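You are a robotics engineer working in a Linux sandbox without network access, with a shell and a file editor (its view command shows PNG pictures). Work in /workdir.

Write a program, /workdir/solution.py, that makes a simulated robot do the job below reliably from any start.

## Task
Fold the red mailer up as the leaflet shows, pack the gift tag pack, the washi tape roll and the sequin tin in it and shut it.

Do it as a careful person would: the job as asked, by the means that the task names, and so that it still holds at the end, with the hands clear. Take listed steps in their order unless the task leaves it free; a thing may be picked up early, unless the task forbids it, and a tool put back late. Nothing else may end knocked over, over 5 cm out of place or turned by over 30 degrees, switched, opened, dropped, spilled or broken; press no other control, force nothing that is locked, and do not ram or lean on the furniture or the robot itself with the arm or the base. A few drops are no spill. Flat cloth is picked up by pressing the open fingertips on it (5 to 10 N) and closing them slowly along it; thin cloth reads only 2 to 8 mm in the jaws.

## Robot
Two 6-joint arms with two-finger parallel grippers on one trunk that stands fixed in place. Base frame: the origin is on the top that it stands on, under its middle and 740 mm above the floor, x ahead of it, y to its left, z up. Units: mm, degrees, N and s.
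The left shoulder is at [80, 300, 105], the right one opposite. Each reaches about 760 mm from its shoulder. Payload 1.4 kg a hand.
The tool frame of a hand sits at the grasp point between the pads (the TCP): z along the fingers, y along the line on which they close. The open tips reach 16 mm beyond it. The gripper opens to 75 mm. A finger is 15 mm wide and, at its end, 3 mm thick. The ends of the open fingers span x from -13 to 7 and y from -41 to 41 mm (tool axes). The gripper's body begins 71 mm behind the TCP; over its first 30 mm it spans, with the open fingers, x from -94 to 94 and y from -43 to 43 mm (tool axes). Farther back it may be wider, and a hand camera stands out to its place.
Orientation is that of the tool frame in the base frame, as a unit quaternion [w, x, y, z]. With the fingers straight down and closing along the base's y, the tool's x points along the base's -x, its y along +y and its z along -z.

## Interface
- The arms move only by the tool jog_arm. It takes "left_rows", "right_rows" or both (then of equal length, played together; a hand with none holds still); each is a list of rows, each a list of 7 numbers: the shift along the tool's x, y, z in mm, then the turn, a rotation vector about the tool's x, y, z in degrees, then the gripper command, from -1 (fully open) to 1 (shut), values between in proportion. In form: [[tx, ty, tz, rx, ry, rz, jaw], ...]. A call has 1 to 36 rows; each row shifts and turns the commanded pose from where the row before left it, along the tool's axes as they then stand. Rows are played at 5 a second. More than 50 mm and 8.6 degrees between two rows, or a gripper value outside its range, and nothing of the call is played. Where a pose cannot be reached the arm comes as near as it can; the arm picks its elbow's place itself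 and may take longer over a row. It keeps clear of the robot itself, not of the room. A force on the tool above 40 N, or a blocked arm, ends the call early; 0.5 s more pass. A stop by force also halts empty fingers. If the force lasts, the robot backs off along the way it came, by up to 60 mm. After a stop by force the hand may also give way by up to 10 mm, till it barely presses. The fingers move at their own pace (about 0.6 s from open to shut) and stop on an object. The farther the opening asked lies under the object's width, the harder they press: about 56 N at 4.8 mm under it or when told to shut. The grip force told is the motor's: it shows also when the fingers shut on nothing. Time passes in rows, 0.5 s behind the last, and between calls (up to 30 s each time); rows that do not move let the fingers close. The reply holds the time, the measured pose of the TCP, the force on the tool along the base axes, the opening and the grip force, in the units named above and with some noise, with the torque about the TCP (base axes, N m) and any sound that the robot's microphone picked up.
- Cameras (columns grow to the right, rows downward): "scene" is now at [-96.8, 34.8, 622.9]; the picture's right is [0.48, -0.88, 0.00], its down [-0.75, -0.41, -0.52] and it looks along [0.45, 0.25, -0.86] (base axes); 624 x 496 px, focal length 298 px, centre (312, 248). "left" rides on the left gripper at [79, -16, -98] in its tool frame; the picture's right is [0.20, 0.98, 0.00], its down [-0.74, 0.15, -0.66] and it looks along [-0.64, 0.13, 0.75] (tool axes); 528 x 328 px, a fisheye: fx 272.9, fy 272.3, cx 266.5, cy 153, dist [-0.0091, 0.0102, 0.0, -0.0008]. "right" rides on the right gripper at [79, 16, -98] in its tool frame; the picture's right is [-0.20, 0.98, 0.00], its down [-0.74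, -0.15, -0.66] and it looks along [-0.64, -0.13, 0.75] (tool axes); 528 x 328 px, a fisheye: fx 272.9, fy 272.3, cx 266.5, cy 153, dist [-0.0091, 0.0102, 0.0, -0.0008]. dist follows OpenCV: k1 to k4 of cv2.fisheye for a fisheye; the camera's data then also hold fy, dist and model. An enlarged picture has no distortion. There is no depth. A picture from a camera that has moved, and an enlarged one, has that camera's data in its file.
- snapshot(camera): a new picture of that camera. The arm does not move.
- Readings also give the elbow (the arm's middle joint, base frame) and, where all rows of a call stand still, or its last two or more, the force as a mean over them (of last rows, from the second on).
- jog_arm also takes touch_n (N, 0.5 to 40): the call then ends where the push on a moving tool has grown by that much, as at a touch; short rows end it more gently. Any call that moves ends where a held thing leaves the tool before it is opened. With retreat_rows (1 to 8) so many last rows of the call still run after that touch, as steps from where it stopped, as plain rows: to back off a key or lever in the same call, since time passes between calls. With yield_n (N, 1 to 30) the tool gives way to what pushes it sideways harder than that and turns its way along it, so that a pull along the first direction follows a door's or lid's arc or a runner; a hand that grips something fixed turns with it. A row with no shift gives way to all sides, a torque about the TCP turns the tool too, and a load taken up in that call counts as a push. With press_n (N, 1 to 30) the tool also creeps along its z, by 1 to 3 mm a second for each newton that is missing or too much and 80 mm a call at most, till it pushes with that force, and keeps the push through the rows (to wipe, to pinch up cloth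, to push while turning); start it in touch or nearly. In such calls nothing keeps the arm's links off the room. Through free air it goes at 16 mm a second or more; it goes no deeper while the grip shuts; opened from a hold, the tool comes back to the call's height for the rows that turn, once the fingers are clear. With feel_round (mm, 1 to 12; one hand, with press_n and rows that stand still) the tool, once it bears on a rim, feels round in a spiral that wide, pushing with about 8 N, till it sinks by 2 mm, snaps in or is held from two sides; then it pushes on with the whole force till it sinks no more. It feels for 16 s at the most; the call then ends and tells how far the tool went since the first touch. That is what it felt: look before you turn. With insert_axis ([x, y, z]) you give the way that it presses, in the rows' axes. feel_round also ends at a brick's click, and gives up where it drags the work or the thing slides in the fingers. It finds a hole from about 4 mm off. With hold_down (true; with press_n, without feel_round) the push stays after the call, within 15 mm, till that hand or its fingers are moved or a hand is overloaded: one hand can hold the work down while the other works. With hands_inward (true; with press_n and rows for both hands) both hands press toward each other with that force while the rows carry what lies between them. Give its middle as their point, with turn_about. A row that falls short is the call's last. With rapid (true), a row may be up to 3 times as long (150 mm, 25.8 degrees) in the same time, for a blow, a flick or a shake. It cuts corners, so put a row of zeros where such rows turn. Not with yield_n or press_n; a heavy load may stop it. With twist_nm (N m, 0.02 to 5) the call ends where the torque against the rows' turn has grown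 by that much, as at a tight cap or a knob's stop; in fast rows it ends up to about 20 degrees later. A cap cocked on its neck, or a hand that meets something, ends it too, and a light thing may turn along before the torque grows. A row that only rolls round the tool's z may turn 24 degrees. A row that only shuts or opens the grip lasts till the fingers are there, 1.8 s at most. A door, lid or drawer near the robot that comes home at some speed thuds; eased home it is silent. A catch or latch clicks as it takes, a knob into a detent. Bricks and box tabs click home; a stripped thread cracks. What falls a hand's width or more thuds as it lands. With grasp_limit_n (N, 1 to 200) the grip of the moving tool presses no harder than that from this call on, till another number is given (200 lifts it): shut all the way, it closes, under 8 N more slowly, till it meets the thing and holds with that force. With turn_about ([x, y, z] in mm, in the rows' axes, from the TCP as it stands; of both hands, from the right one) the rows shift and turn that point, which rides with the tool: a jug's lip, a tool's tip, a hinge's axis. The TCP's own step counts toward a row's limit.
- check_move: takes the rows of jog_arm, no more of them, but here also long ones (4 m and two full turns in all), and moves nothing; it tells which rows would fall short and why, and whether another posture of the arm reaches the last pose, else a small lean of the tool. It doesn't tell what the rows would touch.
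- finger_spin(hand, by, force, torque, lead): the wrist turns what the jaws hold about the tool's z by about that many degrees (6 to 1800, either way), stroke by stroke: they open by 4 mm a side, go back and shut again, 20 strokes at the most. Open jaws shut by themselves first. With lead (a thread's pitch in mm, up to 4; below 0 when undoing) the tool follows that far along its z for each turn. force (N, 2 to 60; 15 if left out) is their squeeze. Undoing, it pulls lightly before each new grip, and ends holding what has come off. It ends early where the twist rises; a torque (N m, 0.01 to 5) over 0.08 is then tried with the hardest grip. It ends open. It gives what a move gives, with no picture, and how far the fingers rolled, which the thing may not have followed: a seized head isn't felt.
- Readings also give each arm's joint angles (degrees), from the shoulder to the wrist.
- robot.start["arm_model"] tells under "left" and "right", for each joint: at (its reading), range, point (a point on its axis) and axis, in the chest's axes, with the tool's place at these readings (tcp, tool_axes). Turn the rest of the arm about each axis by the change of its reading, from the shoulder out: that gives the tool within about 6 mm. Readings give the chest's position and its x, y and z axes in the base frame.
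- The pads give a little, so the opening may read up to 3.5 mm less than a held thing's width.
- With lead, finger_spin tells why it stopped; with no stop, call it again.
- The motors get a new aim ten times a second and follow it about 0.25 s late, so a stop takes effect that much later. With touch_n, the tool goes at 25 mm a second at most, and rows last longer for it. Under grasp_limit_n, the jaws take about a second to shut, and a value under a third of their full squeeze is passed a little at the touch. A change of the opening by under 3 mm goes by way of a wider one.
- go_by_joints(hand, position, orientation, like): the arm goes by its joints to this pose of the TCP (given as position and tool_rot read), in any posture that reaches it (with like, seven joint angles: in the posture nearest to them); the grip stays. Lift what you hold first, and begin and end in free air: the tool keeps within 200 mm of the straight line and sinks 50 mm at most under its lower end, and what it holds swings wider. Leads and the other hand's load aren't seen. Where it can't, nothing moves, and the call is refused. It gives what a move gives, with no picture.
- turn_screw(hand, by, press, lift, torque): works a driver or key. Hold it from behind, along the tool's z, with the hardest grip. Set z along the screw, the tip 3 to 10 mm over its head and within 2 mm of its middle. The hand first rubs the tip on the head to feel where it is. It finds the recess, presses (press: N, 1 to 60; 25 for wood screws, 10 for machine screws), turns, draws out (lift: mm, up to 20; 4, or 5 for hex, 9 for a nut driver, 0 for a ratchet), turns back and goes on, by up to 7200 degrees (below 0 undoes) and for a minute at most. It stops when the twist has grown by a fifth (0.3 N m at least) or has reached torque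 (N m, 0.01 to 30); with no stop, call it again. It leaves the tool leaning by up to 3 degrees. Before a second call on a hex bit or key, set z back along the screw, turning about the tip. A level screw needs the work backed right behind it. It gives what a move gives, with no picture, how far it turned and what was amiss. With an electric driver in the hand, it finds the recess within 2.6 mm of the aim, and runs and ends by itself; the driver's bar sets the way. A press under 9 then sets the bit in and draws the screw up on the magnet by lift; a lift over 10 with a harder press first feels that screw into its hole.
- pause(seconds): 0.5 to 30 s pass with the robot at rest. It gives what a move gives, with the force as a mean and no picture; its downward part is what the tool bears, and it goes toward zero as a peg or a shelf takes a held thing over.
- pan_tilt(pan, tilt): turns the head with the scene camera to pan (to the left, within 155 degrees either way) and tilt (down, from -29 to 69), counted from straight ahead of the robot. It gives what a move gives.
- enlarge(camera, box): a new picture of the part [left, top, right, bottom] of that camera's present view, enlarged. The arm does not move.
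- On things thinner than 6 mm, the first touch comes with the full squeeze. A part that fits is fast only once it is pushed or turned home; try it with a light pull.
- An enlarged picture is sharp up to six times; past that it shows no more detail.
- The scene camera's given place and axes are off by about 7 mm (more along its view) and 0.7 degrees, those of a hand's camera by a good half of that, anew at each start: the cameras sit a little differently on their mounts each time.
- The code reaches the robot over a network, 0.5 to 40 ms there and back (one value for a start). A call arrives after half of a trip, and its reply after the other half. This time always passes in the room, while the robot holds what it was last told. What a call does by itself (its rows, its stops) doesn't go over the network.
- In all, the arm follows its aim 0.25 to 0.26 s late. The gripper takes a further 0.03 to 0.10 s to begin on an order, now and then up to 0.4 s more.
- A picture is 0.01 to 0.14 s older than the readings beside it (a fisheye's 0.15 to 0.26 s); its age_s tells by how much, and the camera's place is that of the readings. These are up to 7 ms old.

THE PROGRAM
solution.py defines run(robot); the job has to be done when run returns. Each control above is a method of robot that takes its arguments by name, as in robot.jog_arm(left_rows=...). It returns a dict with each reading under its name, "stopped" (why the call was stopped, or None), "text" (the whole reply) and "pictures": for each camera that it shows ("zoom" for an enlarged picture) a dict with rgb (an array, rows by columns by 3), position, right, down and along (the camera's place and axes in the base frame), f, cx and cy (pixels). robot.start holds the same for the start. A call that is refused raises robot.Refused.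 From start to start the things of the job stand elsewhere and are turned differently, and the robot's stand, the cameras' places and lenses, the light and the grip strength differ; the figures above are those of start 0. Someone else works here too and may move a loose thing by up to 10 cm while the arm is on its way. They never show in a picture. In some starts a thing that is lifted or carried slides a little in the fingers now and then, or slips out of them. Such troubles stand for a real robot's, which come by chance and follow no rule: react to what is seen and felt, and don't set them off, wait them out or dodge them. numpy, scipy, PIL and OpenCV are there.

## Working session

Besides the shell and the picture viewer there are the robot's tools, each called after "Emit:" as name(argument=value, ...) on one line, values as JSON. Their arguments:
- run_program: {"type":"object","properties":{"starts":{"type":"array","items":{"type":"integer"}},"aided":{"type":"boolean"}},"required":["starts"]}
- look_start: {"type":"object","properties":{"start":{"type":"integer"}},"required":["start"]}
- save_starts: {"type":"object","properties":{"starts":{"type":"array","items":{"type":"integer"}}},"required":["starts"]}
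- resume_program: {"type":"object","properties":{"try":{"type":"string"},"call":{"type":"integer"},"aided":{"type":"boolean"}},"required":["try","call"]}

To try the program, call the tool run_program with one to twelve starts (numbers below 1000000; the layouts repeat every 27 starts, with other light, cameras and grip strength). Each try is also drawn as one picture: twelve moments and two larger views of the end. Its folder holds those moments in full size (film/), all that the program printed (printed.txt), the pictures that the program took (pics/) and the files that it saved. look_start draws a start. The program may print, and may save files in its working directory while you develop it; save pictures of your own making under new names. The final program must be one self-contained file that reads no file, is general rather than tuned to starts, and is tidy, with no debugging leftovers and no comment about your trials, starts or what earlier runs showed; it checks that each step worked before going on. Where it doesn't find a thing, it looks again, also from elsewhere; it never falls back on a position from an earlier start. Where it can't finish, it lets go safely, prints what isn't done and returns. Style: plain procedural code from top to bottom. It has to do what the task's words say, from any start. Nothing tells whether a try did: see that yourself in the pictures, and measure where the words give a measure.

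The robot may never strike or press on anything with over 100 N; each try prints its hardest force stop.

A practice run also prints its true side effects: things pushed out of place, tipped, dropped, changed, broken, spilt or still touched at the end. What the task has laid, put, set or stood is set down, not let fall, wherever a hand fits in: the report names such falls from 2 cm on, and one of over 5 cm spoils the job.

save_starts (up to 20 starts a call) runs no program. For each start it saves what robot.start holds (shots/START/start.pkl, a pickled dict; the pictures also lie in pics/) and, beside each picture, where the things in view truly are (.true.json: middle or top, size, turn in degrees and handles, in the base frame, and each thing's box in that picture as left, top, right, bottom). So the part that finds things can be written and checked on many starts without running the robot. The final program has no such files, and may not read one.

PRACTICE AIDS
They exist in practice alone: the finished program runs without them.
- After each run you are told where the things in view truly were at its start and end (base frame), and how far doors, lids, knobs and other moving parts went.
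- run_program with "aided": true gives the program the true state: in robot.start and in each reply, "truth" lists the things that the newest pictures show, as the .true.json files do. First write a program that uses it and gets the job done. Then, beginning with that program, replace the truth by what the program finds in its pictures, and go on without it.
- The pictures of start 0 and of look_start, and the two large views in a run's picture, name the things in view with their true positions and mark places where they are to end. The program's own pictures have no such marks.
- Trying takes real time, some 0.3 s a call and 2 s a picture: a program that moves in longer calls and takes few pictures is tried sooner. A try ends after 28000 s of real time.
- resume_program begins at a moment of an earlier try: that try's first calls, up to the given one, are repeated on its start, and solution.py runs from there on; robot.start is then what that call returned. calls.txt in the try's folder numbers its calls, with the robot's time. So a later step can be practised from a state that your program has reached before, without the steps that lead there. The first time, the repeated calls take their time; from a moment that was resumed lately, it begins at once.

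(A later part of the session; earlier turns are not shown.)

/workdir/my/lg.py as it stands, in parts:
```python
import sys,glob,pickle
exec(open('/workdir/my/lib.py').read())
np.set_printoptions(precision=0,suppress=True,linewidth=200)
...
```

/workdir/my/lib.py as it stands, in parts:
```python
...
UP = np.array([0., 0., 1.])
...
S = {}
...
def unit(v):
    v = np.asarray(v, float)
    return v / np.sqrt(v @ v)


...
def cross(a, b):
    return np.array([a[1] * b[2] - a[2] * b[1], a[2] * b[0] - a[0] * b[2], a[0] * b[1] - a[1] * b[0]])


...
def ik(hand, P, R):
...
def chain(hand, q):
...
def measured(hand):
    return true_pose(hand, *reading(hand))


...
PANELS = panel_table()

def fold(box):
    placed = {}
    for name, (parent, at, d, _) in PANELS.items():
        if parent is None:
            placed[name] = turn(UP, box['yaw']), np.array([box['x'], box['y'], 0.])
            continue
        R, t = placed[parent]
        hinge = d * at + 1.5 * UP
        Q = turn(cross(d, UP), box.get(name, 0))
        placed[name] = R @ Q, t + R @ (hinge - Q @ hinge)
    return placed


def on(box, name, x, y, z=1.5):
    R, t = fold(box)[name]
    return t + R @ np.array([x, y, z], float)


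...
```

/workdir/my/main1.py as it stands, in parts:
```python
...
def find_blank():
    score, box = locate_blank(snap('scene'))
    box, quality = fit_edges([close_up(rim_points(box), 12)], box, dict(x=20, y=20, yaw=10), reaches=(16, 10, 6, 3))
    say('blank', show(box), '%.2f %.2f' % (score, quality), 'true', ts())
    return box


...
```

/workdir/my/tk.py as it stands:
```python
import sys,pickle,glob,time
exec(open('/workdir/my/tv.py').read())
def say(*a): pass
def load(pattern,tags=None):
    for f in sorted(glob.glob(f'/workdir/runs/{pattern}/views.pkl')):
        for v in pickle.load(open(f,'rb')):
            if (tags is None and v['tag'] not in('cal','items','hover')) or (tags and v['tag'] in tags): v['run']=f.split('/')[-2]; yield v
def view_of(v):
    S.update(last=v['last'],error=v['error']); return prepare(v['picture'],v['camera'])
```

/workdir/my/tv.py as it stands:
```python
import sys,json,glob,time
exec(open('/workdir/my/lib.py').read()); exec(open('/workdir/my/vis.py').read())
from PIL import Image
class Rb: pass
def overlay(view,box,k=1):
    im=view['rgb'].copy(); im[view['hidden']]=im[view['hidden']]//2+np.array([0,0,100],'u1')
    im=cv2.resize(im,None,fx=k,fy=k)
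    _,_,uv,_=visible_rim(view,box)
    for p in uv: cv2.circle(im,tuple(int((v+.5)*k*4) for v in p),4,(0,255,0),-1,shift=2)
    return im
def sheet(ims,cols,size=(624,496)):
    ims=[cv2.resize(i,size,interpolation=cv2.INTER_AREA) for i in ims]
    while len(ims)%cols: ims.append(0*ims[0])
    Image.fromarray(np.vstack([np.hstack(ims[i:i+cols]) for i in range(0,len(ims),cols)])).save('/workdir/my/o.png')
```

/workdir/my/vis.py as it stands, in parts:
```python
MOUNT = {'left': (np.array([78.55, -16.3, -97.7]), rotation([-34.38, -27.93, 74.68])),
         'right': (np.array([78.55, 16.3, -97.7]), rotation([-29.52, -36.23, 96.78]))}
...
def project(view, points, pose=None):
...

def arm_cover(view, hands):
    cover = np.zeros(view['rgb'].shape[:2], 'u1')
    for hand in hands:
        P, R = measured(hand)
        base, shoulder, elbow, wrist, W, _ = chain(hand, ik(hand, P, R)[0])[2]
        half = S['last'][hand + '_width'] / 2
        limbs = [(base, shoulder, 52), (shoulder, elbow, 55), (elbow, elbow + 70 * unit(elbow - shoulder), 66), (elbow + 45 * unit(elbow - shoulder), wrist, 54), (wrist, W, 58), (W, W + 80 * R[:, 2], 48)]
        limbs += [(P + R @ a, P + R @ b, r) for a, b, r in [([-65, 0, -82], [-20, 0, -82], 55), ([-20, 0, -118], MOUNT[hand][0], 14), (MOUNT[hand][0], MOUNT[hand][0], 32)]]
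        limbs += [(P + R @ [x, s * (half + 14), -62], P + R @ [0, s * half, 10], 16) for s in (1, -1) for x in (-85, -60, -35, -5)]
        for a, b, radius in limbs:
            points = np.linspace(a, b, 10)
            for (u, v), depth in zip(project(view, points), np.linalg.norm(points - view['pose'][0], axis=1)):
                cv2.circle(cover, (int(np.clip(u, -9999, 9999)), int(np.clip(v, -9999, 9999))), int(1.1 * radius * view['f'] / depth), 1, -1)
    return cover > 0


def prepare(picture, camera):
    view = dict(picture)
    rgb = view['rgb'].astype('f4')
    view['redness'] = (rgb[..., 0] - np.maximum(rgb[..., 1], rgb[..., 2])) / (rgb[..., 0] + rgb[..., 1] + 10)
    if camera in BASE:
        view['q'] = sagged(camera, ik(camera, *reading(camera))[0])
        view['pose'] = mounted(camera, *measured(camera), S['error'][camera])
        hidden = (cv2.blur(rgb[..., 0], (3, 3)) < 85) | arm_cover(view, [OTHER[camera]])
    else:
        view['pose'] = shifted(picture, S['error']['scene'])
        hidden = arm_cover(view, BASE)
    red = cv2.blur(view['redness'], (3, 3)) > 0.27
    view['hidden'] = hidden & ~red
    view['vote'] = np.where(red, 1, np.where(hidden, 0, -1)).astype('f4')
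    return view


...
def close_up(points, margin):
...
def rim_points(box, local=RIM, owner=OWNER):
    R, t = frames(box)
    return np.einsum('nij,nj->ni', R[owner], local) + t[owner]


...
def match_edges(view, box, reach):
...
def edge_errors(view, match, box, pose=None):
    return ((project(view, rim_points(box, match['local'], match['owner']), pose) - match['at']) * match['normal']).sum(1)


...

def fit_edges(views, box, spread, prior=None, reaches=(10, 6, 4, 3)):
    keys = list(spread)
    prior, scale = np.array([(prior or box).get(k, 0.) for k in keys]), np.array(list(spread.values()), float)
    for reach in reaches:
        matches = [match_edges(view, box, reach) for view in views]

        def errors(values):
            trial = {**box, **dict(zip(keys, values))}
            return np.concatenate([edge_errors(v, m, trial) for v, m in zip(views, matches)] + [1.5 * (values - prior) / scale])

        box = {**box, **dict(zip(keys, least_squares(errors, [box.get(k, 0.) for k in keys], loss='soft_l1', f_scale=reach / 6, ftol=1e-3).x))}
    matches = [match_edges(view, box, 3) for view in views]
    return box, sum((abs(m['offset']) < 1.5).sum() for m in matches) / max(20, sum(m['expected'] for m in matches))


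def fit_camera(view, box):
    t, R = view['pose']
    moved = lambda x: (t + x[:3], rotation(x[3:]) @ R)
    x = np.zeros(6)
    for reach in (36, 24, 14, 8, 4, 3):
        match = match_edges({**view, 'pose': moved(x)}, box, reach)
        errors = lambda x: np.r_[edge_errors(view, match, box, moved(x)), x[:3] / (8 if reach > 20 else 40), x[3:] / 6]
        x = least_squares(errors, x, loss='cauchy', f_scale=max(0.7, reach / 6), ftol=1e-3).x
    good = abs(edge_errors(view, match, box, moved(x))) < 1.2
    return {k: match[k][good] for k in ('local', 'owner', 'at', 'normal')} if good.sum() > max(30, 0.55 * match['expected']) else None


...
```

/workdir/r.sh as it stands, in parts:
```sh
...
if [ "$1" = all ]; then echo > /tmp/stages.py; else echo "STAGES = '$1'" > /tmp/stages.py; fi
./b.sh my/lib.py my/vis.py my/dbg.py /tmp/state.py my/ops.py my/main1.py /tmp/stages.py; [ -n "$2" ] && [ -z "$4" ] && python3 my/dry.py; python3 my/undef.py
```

```bash
cd /workdir; python3 - <<'E'
s=open('my/lib.py').read()
old=s[s.index("def fold(box):"):s.index("def on(box")]
new='''def twist(point, axis):
    K = np.zeros((4, 4))
    K[:3, :3] = np.cross(np.eye(3), axis)
    K[:3, 3] = cross(point, axis)
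    return K


HINGES = {name: twist(d * at + 1.5 * UP, cross(d, UP) if parent else UP) for name, (parent, at, d, _) in PANELS.items()}


def fold(box):
    placed = {}
    for name, (parent, *_) in PANELS.items():
        K, angle = HINGES[name], np.radians(box.get(name, 0) if parent else box['yaw'])
        M = np.eye(4) + np.multiply.outer(np.sin(angle), K) + np.multiply.outer(1 - np.cos(angle), K @ K)
        if not parent:
            M[..., 0, 3], M[..., 1, 3] = box['x'], box['y']
        placed[name] = placed[parent] @ M if parent else M
    return {name: (M[..., :3, :3], M[..., :3, 3]) for name, M in placed.items()}


'''
s=s.replace(old,new)
open('my/lib.py','w').write(s)
s=open('my/vis.py').read()
s=s.replace("""        base, shoulder, elbow, wrist, W, _ = chain(hand, ik(hand, P, R)[0])[2]
""","""        (base, shoulder, elbow, wrist, W, _), joint_axes = chain(hand, ik(hand, P, R)[0])[2:]
""").replace("(W, W + 80 * R[:, 2], 48)]","(W, W + 80 * R[:, 2], 48), (W, W + 70 * joint_axes[4], 45)]")
s=s.replace("def fit_camera(view, box):",'''def silhouettes(view, boxes, shrink):
    H, W = view['vote'].shape
    corners = [np.einsum('nij,kj->nki', R, PANELS[name][3]) + t[:, None] for name, (R, t) in fold(boxes).items()]
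    corners = [np.round(16 * (project(view, c.reshape(-1, 3)) + 0.5) / shrink - 8).astype('i4').reshape(len(c), -1, 2) for c in corners]
    for polygons in zip(*corners):
        mask = np.zeros((H // shrink, W // shrink), 'u1')
        for polygon in polygons:
            cv2.fillConvexPoly(mask, polygon, 1, shift=4)
        yield mask


def fit_region(view, prior, spread, count=60, rounds=24):
    keys, random = list(spread), np.random.default_rng(0)
    centre, scale = np.array([prior.get(k, 0.) for k in keys]), np.array(list(spread.values()), float)
    votes = cv2.resize(view['vote'], None, fx=0.5, fy=0.5, interpolation=cv2.INTER_AREA)
    per_square_mm = (view['f'] / 2 / np.linalg.norm(view['pose'][0] - [prior['x'], prior['y'], 40])) ** 2
    mean, covariance = np.zeros(len(keys)), 1.5 * np.eye(len(keys))
    for _ in range(rounds):
        z = random.multivariate_normal(mean, covariance, count)
        masks = silhouettes(view, {**prior, **dict(zip(keys, (centre + z * scale).T))}, 2)
        score = np.array([votes[mask > 0].sum() for mask in masks]) / per_square_mm - 40 * np.log1p(z ** 2).sum(1)
        best = z[np.argsort(-score)[:count // 5]]
        mean, covariance = best.mean(0), 0.55 * covariance + 0.45 * (best - mean).T @ (best - mean) / len(best)
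    return {**prior, **dict(zip(keys, centre + mean * scale))}


def misfit(view, box):
    mask = next(silhouettes(view, {**box, **{k: np.array([box[k]]) for k in ('x', 'y', 'yaw')}}, 1))
    inward, outward = (cv2.distanceTransform(m, cv2.DIST_L2, 3) for m in (mask, 1 - mask))
    mm = view['f'] / np.linalg.norm(view['pose'][0] - [box['x'], box['y'], 40])
    missing, extra = (view['vote'] < 0) & (inward > 3 * mm) & (inward < 14 * mm), (view['vote'] > 0) & (outward > 3 * mm) & (outward < 14 * mm)
    return sum(cv2.morphologyEx(part.astype('u1'), cv2.MORPH_OPEN, np.ones((int(4 * mm),) * 2)).sum() for part in (missing, extra)) / mm ** 2


def fit_camera(view, box):''')
open('my/vis.py','w').write(s)
E
cat > my/tk1.py <<'E'
exec(open('/workdir/my/tk.py').read())
import collections
rng=np.random.default_rng(1)
short=lambda k: k if k in('x','y','yaw') else k[0].upper() if isinstance(k,str) else ''.join(w[0] for w in k[0].split())+'+-'[k[1]<0]
D=collections.defaultdict(list); T0=time.time(); ims=[]
pats=sys.argv[1].split(',')
for v in [v for p in pats for v in load(p)]:
    t=v['tag']; tr=v['truth']
    if t in('wing1','wing2','in','lowered','entered','setback') or (v['run'][:3]=='069' and t in('creased','tucked','end')): continue
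    w=view_of(v)
    spread=dict(x=10,y=10,yaw=4)
    for k in('front','back','lid','tuck'):
        if tr.get(k,0)>3 or tr.get('back',0)>30: spread[k]=3
    if t=='flipped': spread['front']=20; spread['tuck']=8
    if t in('sideways','turning','bench','held'): spread['front']=8
    if t in('back','ears','squared','bench','turning','tucked'): spread['back']=8
    if t in('ear','ears'):
        for k in PANELS:
            if 'ear' in k[0] and tr.get(k,0)>20 and tr.get(('outer',k[1]),0)<20: spread[k]=15
    if t in('bench','erected'):
        for m in(1,-1):
            if tr.get(('outer',m),0)>20: spread.update({(n,m):20 for n in('outer','top','inner')})
    if t in('bent','creased'): spread.update({('wing',m):15 for m in(1,-1)})
    if t in('tucked','end'): spread.update(tuck=15,lid=15 if t=='end' else 5)
    prior={**tr,**{k:tr.get(k,0)+s*rng.normal() for k,s in spread.items()}}
    b1=fit_region(w,prior,spread)
    b2,q=fit_edges([w],b1,spread,prior,reaches=(6,4,3))
    e=lambda b:{k:b[k]-tr.get(k,0) for k in spread}
    D[t].append((e(b1),e(b2),q,misfit(w,b2),misfit(w,tr),v['run']))
for t,L in D.items():
    keys=dict.fromkeys(k for l in L for k in l[0])
    print(t,len(L),'q %.2f..%.2f'%(min(l[2] for l in L),max(l[2] for l in L)),'mis',[int(l[3]) for l in L])
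    for i in(0,1): print('   ',' '.join('%s %.0f..%.0f'%(short(k),min(a),max(a)) for k in keys for a in[[l[i][k] for l in L if k in l[i]]]))
print((time.time()-T0)/sum(map(len,D.values())))
E
python3 my/tk1.py '068*,069*,07[46]*'
```

```text
flipped 15 q 0.83..0.97 mis [286, 1710, 325, 2075, 200, 1573, 181, 896, 1039, 215, 600, 667, 568, 593, 590]
    x -0..2 y -1..2 yaw -0..1 F -9..6 T -15..12
    x -1..0 y -1..2 yaw -0..1 F -1..2 T -20..13
holding 6 q 0.89..0.97 mis [410, 482, 385, 228, 167, 494]
    x 0..1 y -1..2 yaw -1..0 F 4..6 T -5..-2
    x -1..-0 y 0..1 yaw -1..0 F -0..2 T -6..-1
back 6 q 0.81..0.88 mis [623, 671, 570, 804, 377, 685]
    x 0..1 y -2..3 yaw 0..1 F -6..4 B 1..4 L -4..-1 T 0..3
    x -1..0 y -1..2 yaw -0..1 F -2..-0 B 0..1 L -2..1 T 1..2
turning 6 q 0.92..0.96 mis [0, 46, 13, 72, 46, 44]
    x -1..1 y -0..2 yaw -0..1 F 2..4 B -1..3 L -2..2 T -0..2
    x -2..-0 y -1..3 yaw -0..1 F 1..2 B -1..-0 L 0..2 T 1..2
bench 12 q 0.73..0.97 mis [0, 1727, 0, 35, 0, 1937, 10, 54, 0, 41, 0, 0]
    x -1..1 y -2..1 yaw -1..1 F -1..3 B -3..2 L 0..6 T -4..6 o+ 1..17 t+ -35..22 i+ -15..22
    x -2..-0 y -0..2 yaw -1..1 F 1..2 B -2..-1 L 1..3 T -0..1 o+ -1..6 t+ -16..77 i+ -9..15
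held 22 q 0.74..1.03 mis [0, 0, 0, 0, 87, 101, 0, 0, 0, 0, 0, 0, 0, 0, 42, 0, 0, 0, 0, 0, 39, 12]
    x -1..1 y -2..3 yaw -1..1 F -9..14 B -1..2 L -2..4 T -2..3
    x -2..1 y -1..3 yaw -1..1 F -3..79 B -2..-0 L 0..3 T -1..3
ear 12 q 0.80..1.02 mis [0, 0, 0, 0, 0, 0, 0, 0, 0, 0, 0, 0]
    x -1..1 y -0..2 yaw -0..1 F -7..5 B -1..1 L 1..3 T -2..1 fe+ -16..18 fe- -11..13
    x -1..0 y -0..2 yaw -1..1 F 0..2 B -2..-1 L 2..3 T 0..1 fe+ 1..2 fe- 1..2
ears 12 q 0.78..1.04 mis [0, 220, 0, 0, 0, 0, 0, 13, 0, 473, 0, 0]
    x -1..1 y -0..2 yaw -0..1 F -5..5 B -2..5 L 0..7 T -5..3 fe+ -9..20 be+ 2..5 fe- -10..13 be- 3..9
    x -1..0 y -0..2 yaw -1..1 F -0..1 B -2..3 L 2..4 T -0..1 fe+ 1..2 be+ 1..2 fe- 1..2 be- -18..1
squared 12 q 0.77..1.04 mis [9, 0, 15, 0, 0, 0, 38, 0, 9, 0, 0, 0]
    x -0..1 y -0..2 yaw -0..1 F -4..8 B -11..1 L -1..3 T -2..2
    x -1..1 y -0..2 yaw -0..1 F -0..9 B -12..-0 L 1..3 T -0..1
erected 6 q 0.67..0.88 mis [1953, 83, 0, 123, 310, 18]
    x -2..3 y -0..3 yaw -0..1 F -4..5 B -2..1 L -1..5 T -4..5 o+ 0..5 t+ -40..-4 i+ -14..15 o- 2..52 t- -17..4 i- -23..43
    x -1..1 y -0..2 yaw -1..1 F -0..1 B -2..-0 L 0..3 T -0..1 o+ -1..1 t+ -0..74 i+ -149..1 o- -2..54 t- -13..11 i- -19..48
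picked 16 q 0.77..0.93 mis [0, 0, 0, 94, 96, 54, 0, 0, 0, 113, 320, 333, 338, 14, 18, 18]
    x 0..2 y 0..2 yaw -0..1 F -6..3 B -2..1 L -0..6 T -2..1
    x -1..1 y -0..2 yaw -1..1 F -0..2 B -2..-0 L 1..4 T -1..0
placed 15 q 0.76..0.92 mis [0, 0, 0, 76, 51, 58, 0, 0, 0, 330, 331, 322, 14, 22, 28]
    x 0..2 y 1..2 yaw -0..1 F -5..6 B -1..1 L -0..4 T -1..2
    x -2..1 y -0..2 yaw -1..1 F -0..2 B -2..-0 L 1..4 T -1..2
packed 11 q 0.77..0.93 mis [0, 78, 84, 0, 0, 320, 321, 28, 28, 0, 0]
    x 0..1 y 0..2 yaw -0..1 F -6..5 B -1..1 L 0..5 T -4..1
    x -2..1 y -0..2 yaw -1..1 F 0..2 B -2..-0 L 1..4 T -1..0
sideways 5 q 0.90..0.97 mis [262, 155, 206, 177, 526]
    x -0..1 y -1..1 yaw -0..1 F 4..7
    x -1..-0 y 0..1 yaw -0..0 F -1..1
bent 2 q 0.80..0.81 mis [0, 0]
    x -0..0 y -0..0 yaw -0..0 F -3..3 B -0..-0 L 2..3 T -2..2 w+ 2..3 w- 2..2
    x -1..-1 y -0..0 yaw -0..0 F 1..1 B -0..0 L 1..2 T -2..-1 w+ -0..-0 w- -3..0
creased 2 q 0.64..0.75 mis [24, 672]
    x 0..1 y -0..-0 yaw 0..0 F -1..2 B -0..1 L -1..2 T -0..5 w+ 3..5 w- 7..9
    x -1..0 y -0..-0 yaw 0..0 F 1..1 B 1..1 L -2..-1 T 2..3 w+ 6..36 w- -9..10
tucked 2 q 0.62..0.67 mis [0, 0]
    x -0..0 y -2..-2 yaw 0..0 F -1..2 B -1..-0 L 4..6 T 6..12
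    x -0..-0 y -0..0 yaw 0..0 F 0..1 B -2..0 L 4..7 T 8..12
folded 2 q 0.84..0.86 mis [294, 260]
    x 0..1 y -0..0 yaw -0..0 F 1..3 B 2..2 L -2..-1 T 0..1
    x -1..-0 y -0..-0 yaw -1..0 F 1..1 B -1..-1 L 1..2 T 0..2
backed 2 q 0.81..0.86 mis [121, 152]
    x -0..0 y -1..-0 yaw -1..-0 F -1..1 B -3..-0 L 2..6 T -2..-1
    x -1..-0 y 0..1 yaw -0..0 F 1..1 B -4..-1 L 2..6 T -2..-2
end 2 q 0.66..0.73 mis [261, 146]
    x -1..0 y -1..0 yaw -0..-0 F -4..1 B 1..1 L -6..-1 T 5..10
    x -1..-0 y -1..0 yaw -0..-0 F 1..1 B -2..1 L -1..83 T 3..10
0.3313265840212504
```

```bash
cd /workdir; python3 - <<'E'
s=open('my/vis.py').read()
old=s[s.index("def fit_edges("):s.index("def silhouettes(")]
new='''def fit_edges(view, box, spread, reaches):
    keys = list(spread)
    prior, scale = np.array([box.get(k, 0.) for k in keys]), np.array(list(spread.values()), float)
    for reach in reaches:
        match = match_edges(view, box, reach)

        def errors(values):
            e = edge_errors(view, match, {**box, **dict(zip(keys, values))})
            return np.r_[e / (1 + (6 * e / reach) ** 2) ** 0.3, 3 * (values - prior) / scale]

        box = {**box, **dict(zip(keys, least_squares(errors, [box.get(k, 0.) for k in keys], ftol=1e-3).x))}
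    match = match_edges(view, box, 3)
    return box, (abs(match['offset']) < 1.5).sum() / max(20, match['expected'])


'''
s=s.replace(old,new)
old=s[s.index("def arm_cover("):s.index("def prepare(")]
new='''def arm_cover(view, hands):
    limbs = [([0, 0, 0], [0, 0, 10], 52), ([0, 0, 0], [0, 0, 330], 24)]
    for hand in hands:
        P, R = measured(hand)
        (base, shoulder, elbow, wrist, W, _), joint_axes = chain(hand, ik(hand, P, R)[0])[2:]
        half, upper = S['last'][hand + '_width'] / 2, unit(elbow - shoulder)
        limbs += [(base, shoulder, 52), (shoulder, elbow, 55), (elbow, elbow + 70 * upper, 66), (elbow + 45 * upper, wrist, 54),
                  (wrist, W, 58), (W, W + 80 * R[:, 2], 48), (W, W + 70 * joint_axes[4], 45)]
        parts = [([-65, 0, -82], [-20, 0, -82], 55), ([-20, 0, -118], MOUNT[hand][0], 14), (MOUNT[hand][0], MOUNT[hand][0], 32)]
        parts += [([x, s * (half + 14), -62], [0, s * half, 10], 16) for s in (1, -1) for x in (-85, -60, -35, -5)]
        limbs += [(P + R @ a, P + R @ b, radius) for a, b, radius in parts]
    cover = np.zeros(view['rgb'].shape[:2], 'u1')
    for a, b, radius in limbs:
        points = np.linspace(a, b, 10)
        for (u, v), depth in zip(np.clip(project(view, points), -9999, 9999), np.linalg.norm(points - view['pose'][0], axis=1)):
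            cv2.circle(cover, (int(u), int(v)), int(1.1 * radius * view['f'] / depth), 1, -1)
    return cover > 0


'''
s=s.replace(old,new)
open('my/vis.py','w').write(s)
s=open('my/main1.py').read()
s=s.replace("fit_edges([close_up(rim_points(box), 12)], box, dict(x=20, y=20, yaw=10), reaches=(16, 10, 6, 3))","fit_edges(close_up(rim_points(box), 12), box, dict(x=30, y=30, yaw=15), (16, 10, 6, 3))")
open('my/main1.py','w').write(s)
s=open('my/tk1.py').read()
s=s.replace("fit_edges([w],b1,spread,prior,reaches=(6,4,3))","fit_edges(w,b1,spread,(6,4,3))")
s=s.replace("    D[t].append(","""    worst=max(spread,key=lambda k:abs(e(b2)[k])*(k[0] not in('top','inner')))
    if abs(e(b2)[worst])>7 or misfit(w,b2)>250:
        im=overlay(w,b2); cv2.putText(im,f"{v['run']} {t} {short(worst)} {tr.get(worst,0):.0f}>{b2[worst]:.0f} m{misfit(w,b2):.0f}",(5,30),0,0.95,(255,255,0),2); ims.append(im)
    D[t].append(""").replace("    for i in(0,1): print","    for i in(1,): print")+"print(len(ims)); sheet(ims[:20],5,(390,310))\n"
open('my/tk1.py','w').write(s)
E
python3 my/tk1.py '068*,069*,07[46]*' | paste - - | cut -c1-260
```

```text
flipped 15 q 0.86..0.98 mis [238, 485, 187, 663, 138, 1303, 167, 103, 123, 154, 65, 94, 150, 152, 146]	    x -1..0 y -1..2 yaw -0..1 F -1..1 T -19..13
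holding 6 q 0.84..0.96 mis [193, 58, 108, 0, 0, 0]	    x -1..-0 y -0..1 yaw -1..0 F 2..4 T -7..-3
back 6 q 0.88..0.95 mis [218, 201, 156, 168, 153, 147]	    x -1..-0 y -0..2 yaw -0..1 F -1..0 B -0..1 L -1..1 T -1..1
turning 6 q 0.89..0.97 mis [0, 26, 0, 65, 46, 40]	    x -1..0 y -1..3 yaw 0..1 F 0..1 B -1..1 L -1..2 T -0..2
bench 12 q 0.78..0.97 mis [0, 109, 0, 35, 0, 0, 10, 54, 20, 41, 0, 0]	    x -2..0 y -0..2 yaw -1..1 F 1..2 B -3..0 L 0..5 T -3..5 o+ -0..17 t+ -33..23 i+ -13..23
held 22 q 0.57..0.99 mis [0, 0, 0, 0, 90, 114, 0, 0, 0, 0, 0, 0, 0, 0, 42, 0, 0, 0, 0, 0, 39, 12]	    x -1..1 y -1..3 yaw -1..1 F -9..15 B -2..1 L -2..3 T -1..3
ear 12 q 0.70..0.97 mis [0, 0, 0, 0, 0, 0, 0, 0, 0, 0, 0, 0]	    x -2..1 y -0..2 yaw -1..1 F -5..2 B -2..1 L 1..3 T -1..1 fe+ -13..13 fe- 1..2
ears 12 q 0.76..0.93 mis [0, 0, 0, 9, 0, 0, 0, 13, 0, 25, 0, 0]	    x -2..1 y -0..2 yaw -1..1 F -2..2 B -3..4 L 1..6 T -5..3 fe+ 1..17 be+ 0..2 fe- 0..3 be- 1..9
squared 12 q 0.70..0.98 mis [9, 0, 15, 0, 0, 0, 38, 0, 9, 0, 0, 0]	    x -1..2 y -0..2 yaw -0..1 F -1..8 B -11..-0 L -1..3 T -1..2
erected 6 q 0.65..0.91 mis [16, 91, 0, 111, 328, 31]	    x -2..2 y -0..2 yaw -1..1 F -1..2 B -2..-0 L -1..3 T -3..4 o+ 1..4 t+ -40..-1 i+ -14..13 o- 2..52 t- -17..4 i- -23..43
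picked 16 q 0.68..0.83 mis [0, 0, 0, 94, 112, 54, 0, 0, 0, 116, 324, 331, 340, 14, 18, 18]	    x -1..2 y -0..2 yaw -1..1 F -1..2 B -3..1 L 0..5 T -2..1
placed 15 q 0.70..0.90 mis [0, 0, 0, 92, 51, 58, 0, 0, 0, 327, 325, 318, 15, 22, 28]	    x -2..2 y -0..2 yaw -1..1 F -1..2 B -2..1 L 0..4 T -1..1
packed 11 q 0.69..0.85 mis [0, 78, 84, 0, 0, 321, 322, 28, 28, 0, 0]	    x -2..1 y -0..2 yaw -1..1 F -1..2 B -2..1 L 0..5 T -3..0
sideways 5 q 0.89..0.97 mis [175, 129, 158, 148, 148]	    x -1..-0 y 0..1 yaw -0..0 F -0..2
bent 2 q 0.69..0.71 mis [0, 0]	    x -0..0 y -0..0 yaw -0..0 F -0..0 B -0..0 L 1..2 T -3..-0 w+ -0..0 w- 0..0
creased 2 q 0.64..0.64 mis [24, 35]	    x 0..1 y -0..-0 yaw 0..0 F -0..0 B -0..1 L -1..2 T -0..4 w+ 3..5 w- 7..9
tucked 2 q 0.56..0.56 mis [0, 0]	    x 0..1 y -0..-0 yaw 0..0 F -1..0 B -1..0 L 4..6 T 6..11
folded 2 q 0.73..0.79 mis [294, 260]	    x -1..-0 y -0..-0 yaw -1..0 F 1..2 B 1..1 L -2..-2 T 0..1
backed 2 q 0.72..0.73 mis [121, 152]	    x -0..1 y -0..0 yaw -0..0 F -0..0 B -3..-1 L 2..6 T -2..-1
end 2 q 0.57..0.62 mis [260, 67]	    x -1..0 y -1..-0 yaw -0..-0 F -3..0 B 1..2 L -2..-1 T 1..10
0.3079494408198765	40
```

View /workdir/my/o.png

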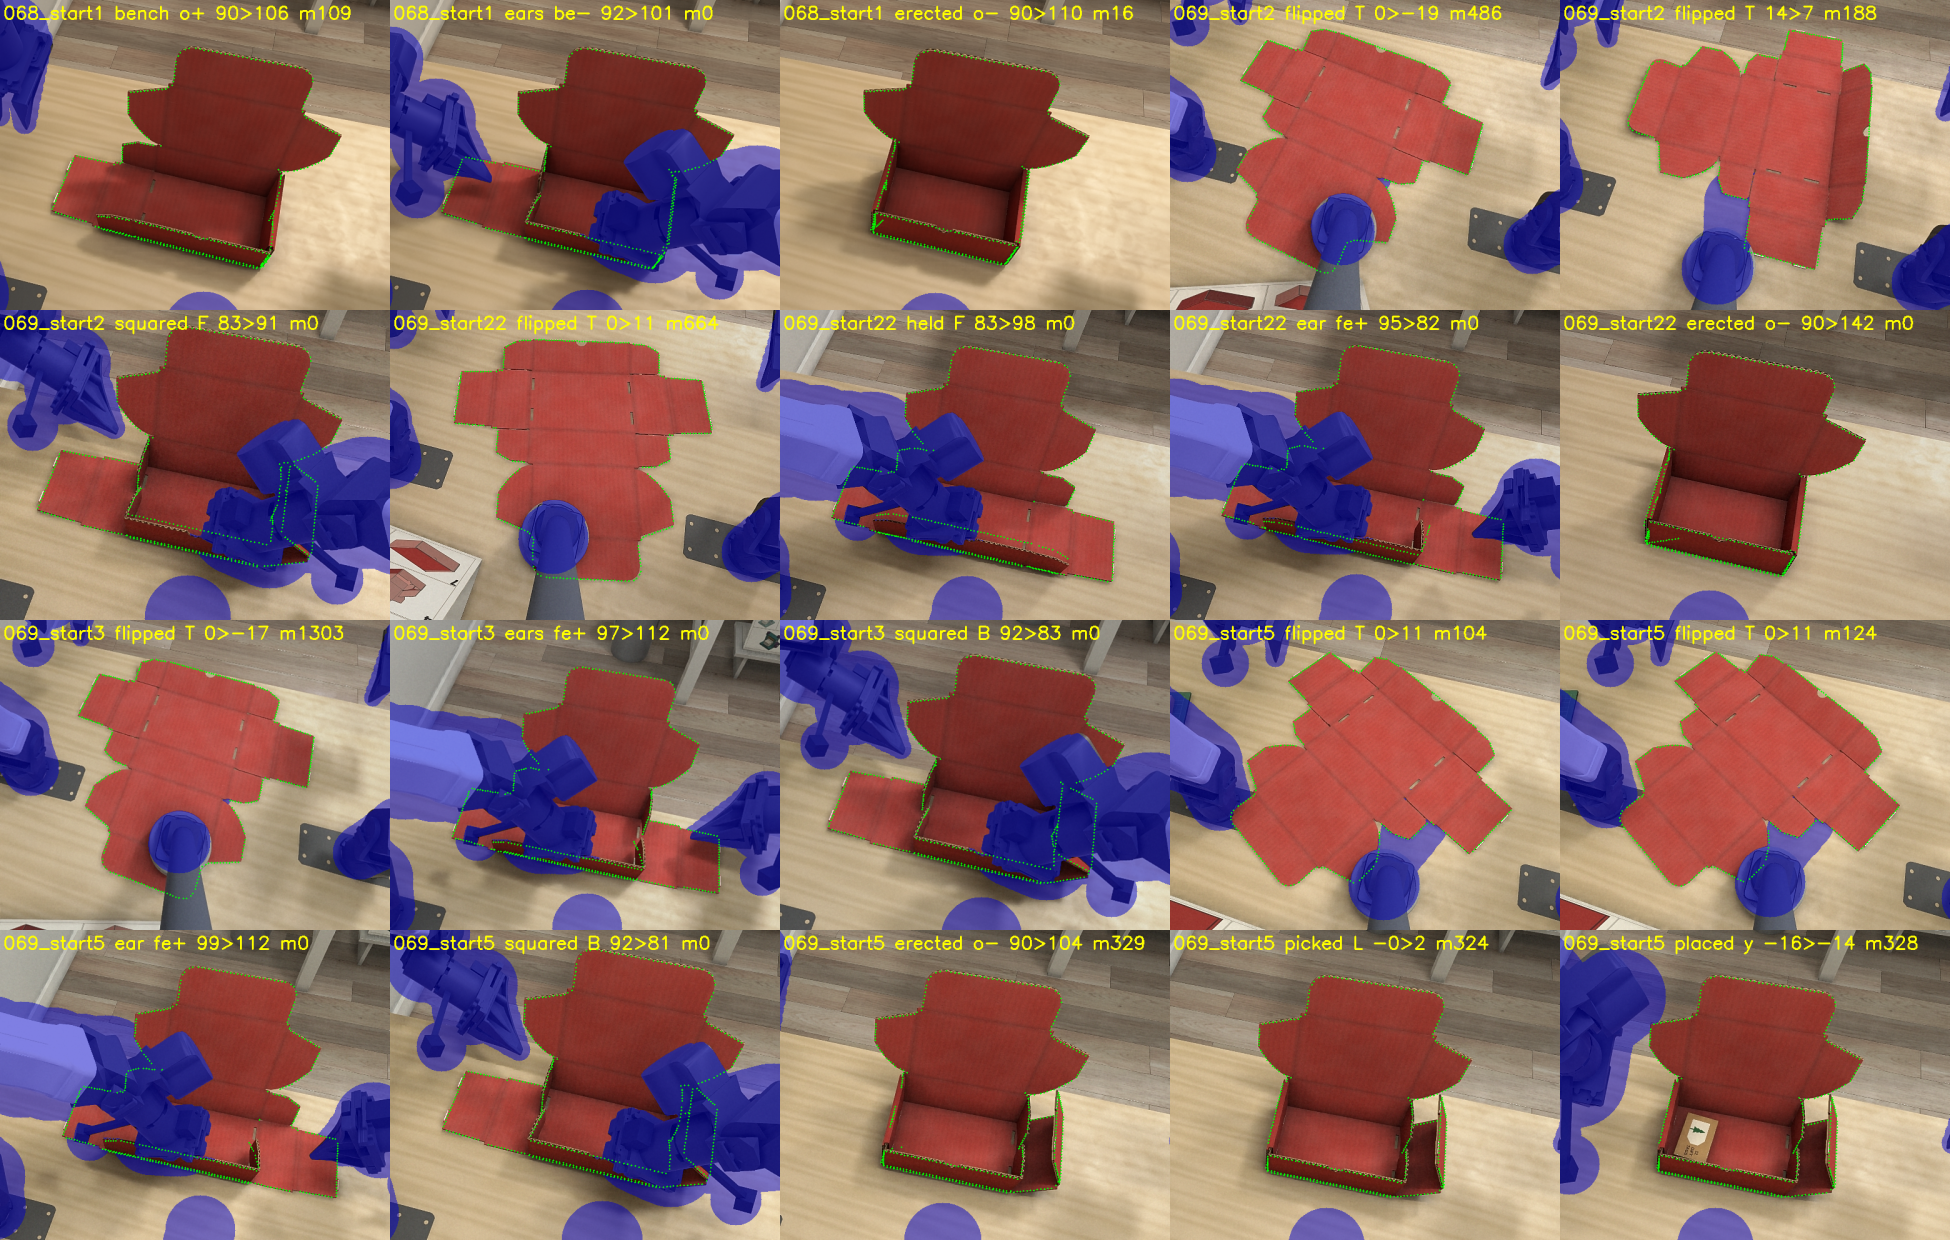

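```bash
cd /workdir; sed -i 's/(\[0, 0, 0\], \[0, 0, 330\], 24)/([0, 0, 0], [-110, 0, 330], 24)/' my/vis.py; python3 - <<'E'
exec(open('/workdir/my/tk.py').read())
ims=[]
for v in load('06[89]*',['items']):
    w=view_of(v); im=w['rgb'].copy()
    for n,(c,y) in v['items'].items():
        if 'board' not in n: cv2.circle(im,tuple(int(a) for a in project(w,c+[0,0,8])[0]),2,(255,0,0),-1)
    ims.append(im)
for v in list(load('069*',['hover']))[:9]:
    w=view_of(v); im=w['rgb'].copy(); c=v['items'][v['name']][0]
    cv2.circle(im,tuple(int(a) for a in project(w,c+[0,0,8])[0]),2,(255,0,0),-1)
    ims.append(cv2.copyMakeBorder(im,0,92,0,0,0))
v=next(load('069_start3',['flipped'])); ims.append(overlay(view_of(v),v['truth']))
sheet(ims,4,(500,398))
E
grep -h -A3 -E "^(down|gift|washi|sequin)" runs/069_start2/lines.txt | cut -c1-120 | head -40
```

```text
down l 23,142,116 F 0,2,2 w0 (265,-68,2) F33 B54 L4
down l 17,95,57 F -2,6,5 w0 (265,-68,2) F33 B60
over l 17,70,66 F -1,4,1 w0 (265,-68,2) F33 B84
over l 18,52,65 F -1,3,1 w0 (265,-68,2) F33 B100
over l 17,32,58 F -1,3,2 w0 (265,-68,2) F33 B119
--
down [266.1 660.1  13.1] [1.6 0.1 8.2]
gripped [265.7 660.4  13.4] 49.0 16.5
LOOK picked (279,-1,274) F53 B80 fe+82 be+85 o+40 t+43 i+41 fe-90 be-86 o-50 t-48 i-60
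low l -21,-3,27 F 1,-1,0 w49 (279,-1,274) F53 B80 fe+82 be+85 o+40 t+43 i+41 fe-90 be-86 o-50 t-48 i-60
down l -22,-3,9 F -1,-2,8 w49 (279,-1,274) F53 B80 fe+82 be+85 o+40 t+43 i+41 fe-90 be-86 o-50 t-48 i-60
before l 19,-5,21 F 1,1,1 w0 (280,-4,274) F52 B80 fe+82 be+85 o+40 t+43 i+41 fe-90 be-86 o-46 t-48 i-60
nudged l -21,-4,16 F 2,-0,0 w0 (280,-3,274) F52 B80 fe+82 be+85 o+40 t+43 i+41 fe-90 be-86 o-46 t-48 i-60
LOOK placed (280,-3,274) F52 B80 fe+82 be+85 o+40 t+43 i+41 fe-90 be-86 o-46 t-48 i-60
gift tag pack [-48.3  -2.6  11. ] 0
down [202.6 605.9  12.4] [-1.9 -0.2  3.8]
gripped [201.5 603.9  13. ] 45.0 15.7
LOOK picked (280,-3,274) F52 B80 fe+82 be+85 o+40 t+43 i+41 fe-90 be-86 o-46 t-48 i-60
low l 13,26,25 F 1,0,0 w45 (280,-4,274) F52 B80 fe+82 be+85 o+40 t+43 i+41 fe-97 be-86 o-52 t-48 i-60
down l 15,26,12 F -0,-2,6 w45 (280,-4,274) F52 B80 fe+82 be+85 o+40 t+43 i+41 fe-96 be-86 o-52 t-48 i-60
LOOK placed (280,-4,274) F52 B80 fe+82 be+85 o+40 t+43 i+41 fe-96 be-86 o-51 t-49 i-60
washi tape roll [13.4 20.1 11. ] 0
down [135.5 538.8  10. ] [-0.7 -1.2  9.5]
gripped [134.7 539.3  10.7] 48.3 16.0
LOOK picked (280,-4,274) F52 B80 fe+82 be+85 o+40 t+43 i+41 fe-96 be-86 o-51 t-49 i-60
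low l 29,-26,27 F 1,-0,1 w48 (280,-4,274) F52 B80 fe+82 be+85 o+40 t+43 i+41 fe-96 be-86 o-51 t-49 i-60
down l 28,-26,7 F 1,-1,6 w48 (280,-4,274) F52 B80 fe+82 be+85 o+40 t+43 i+41 fe-96 be-86 o-51 t-49 i-60
LOOK placed (281,-5,274) F52 B80 fe+82 be+85 o+40 t+43 i+41 fe-96 be-86 o-51 t-49 i-60
sequin tin [ 29.  -30.1  11. ] 0
LOOK packed (281,-5,274) F52 B80 fe+82 be+85 o+40 t+43 i+41 fe-96 be-86 o-51 t-49 i-60
LOOK packed (281,-5,274) F52 B80 fe+82 be+85 o+40 t+43 i+41 fe-96 be-86 o-51 t-49 i-60
held l -68,-74,26 F 1,1,2 w0 (279,16,269) F48 B80 fe+82 be+85 o+40 t+43 i+41 fe-82 be-76 o-31 t-50 i-64
```

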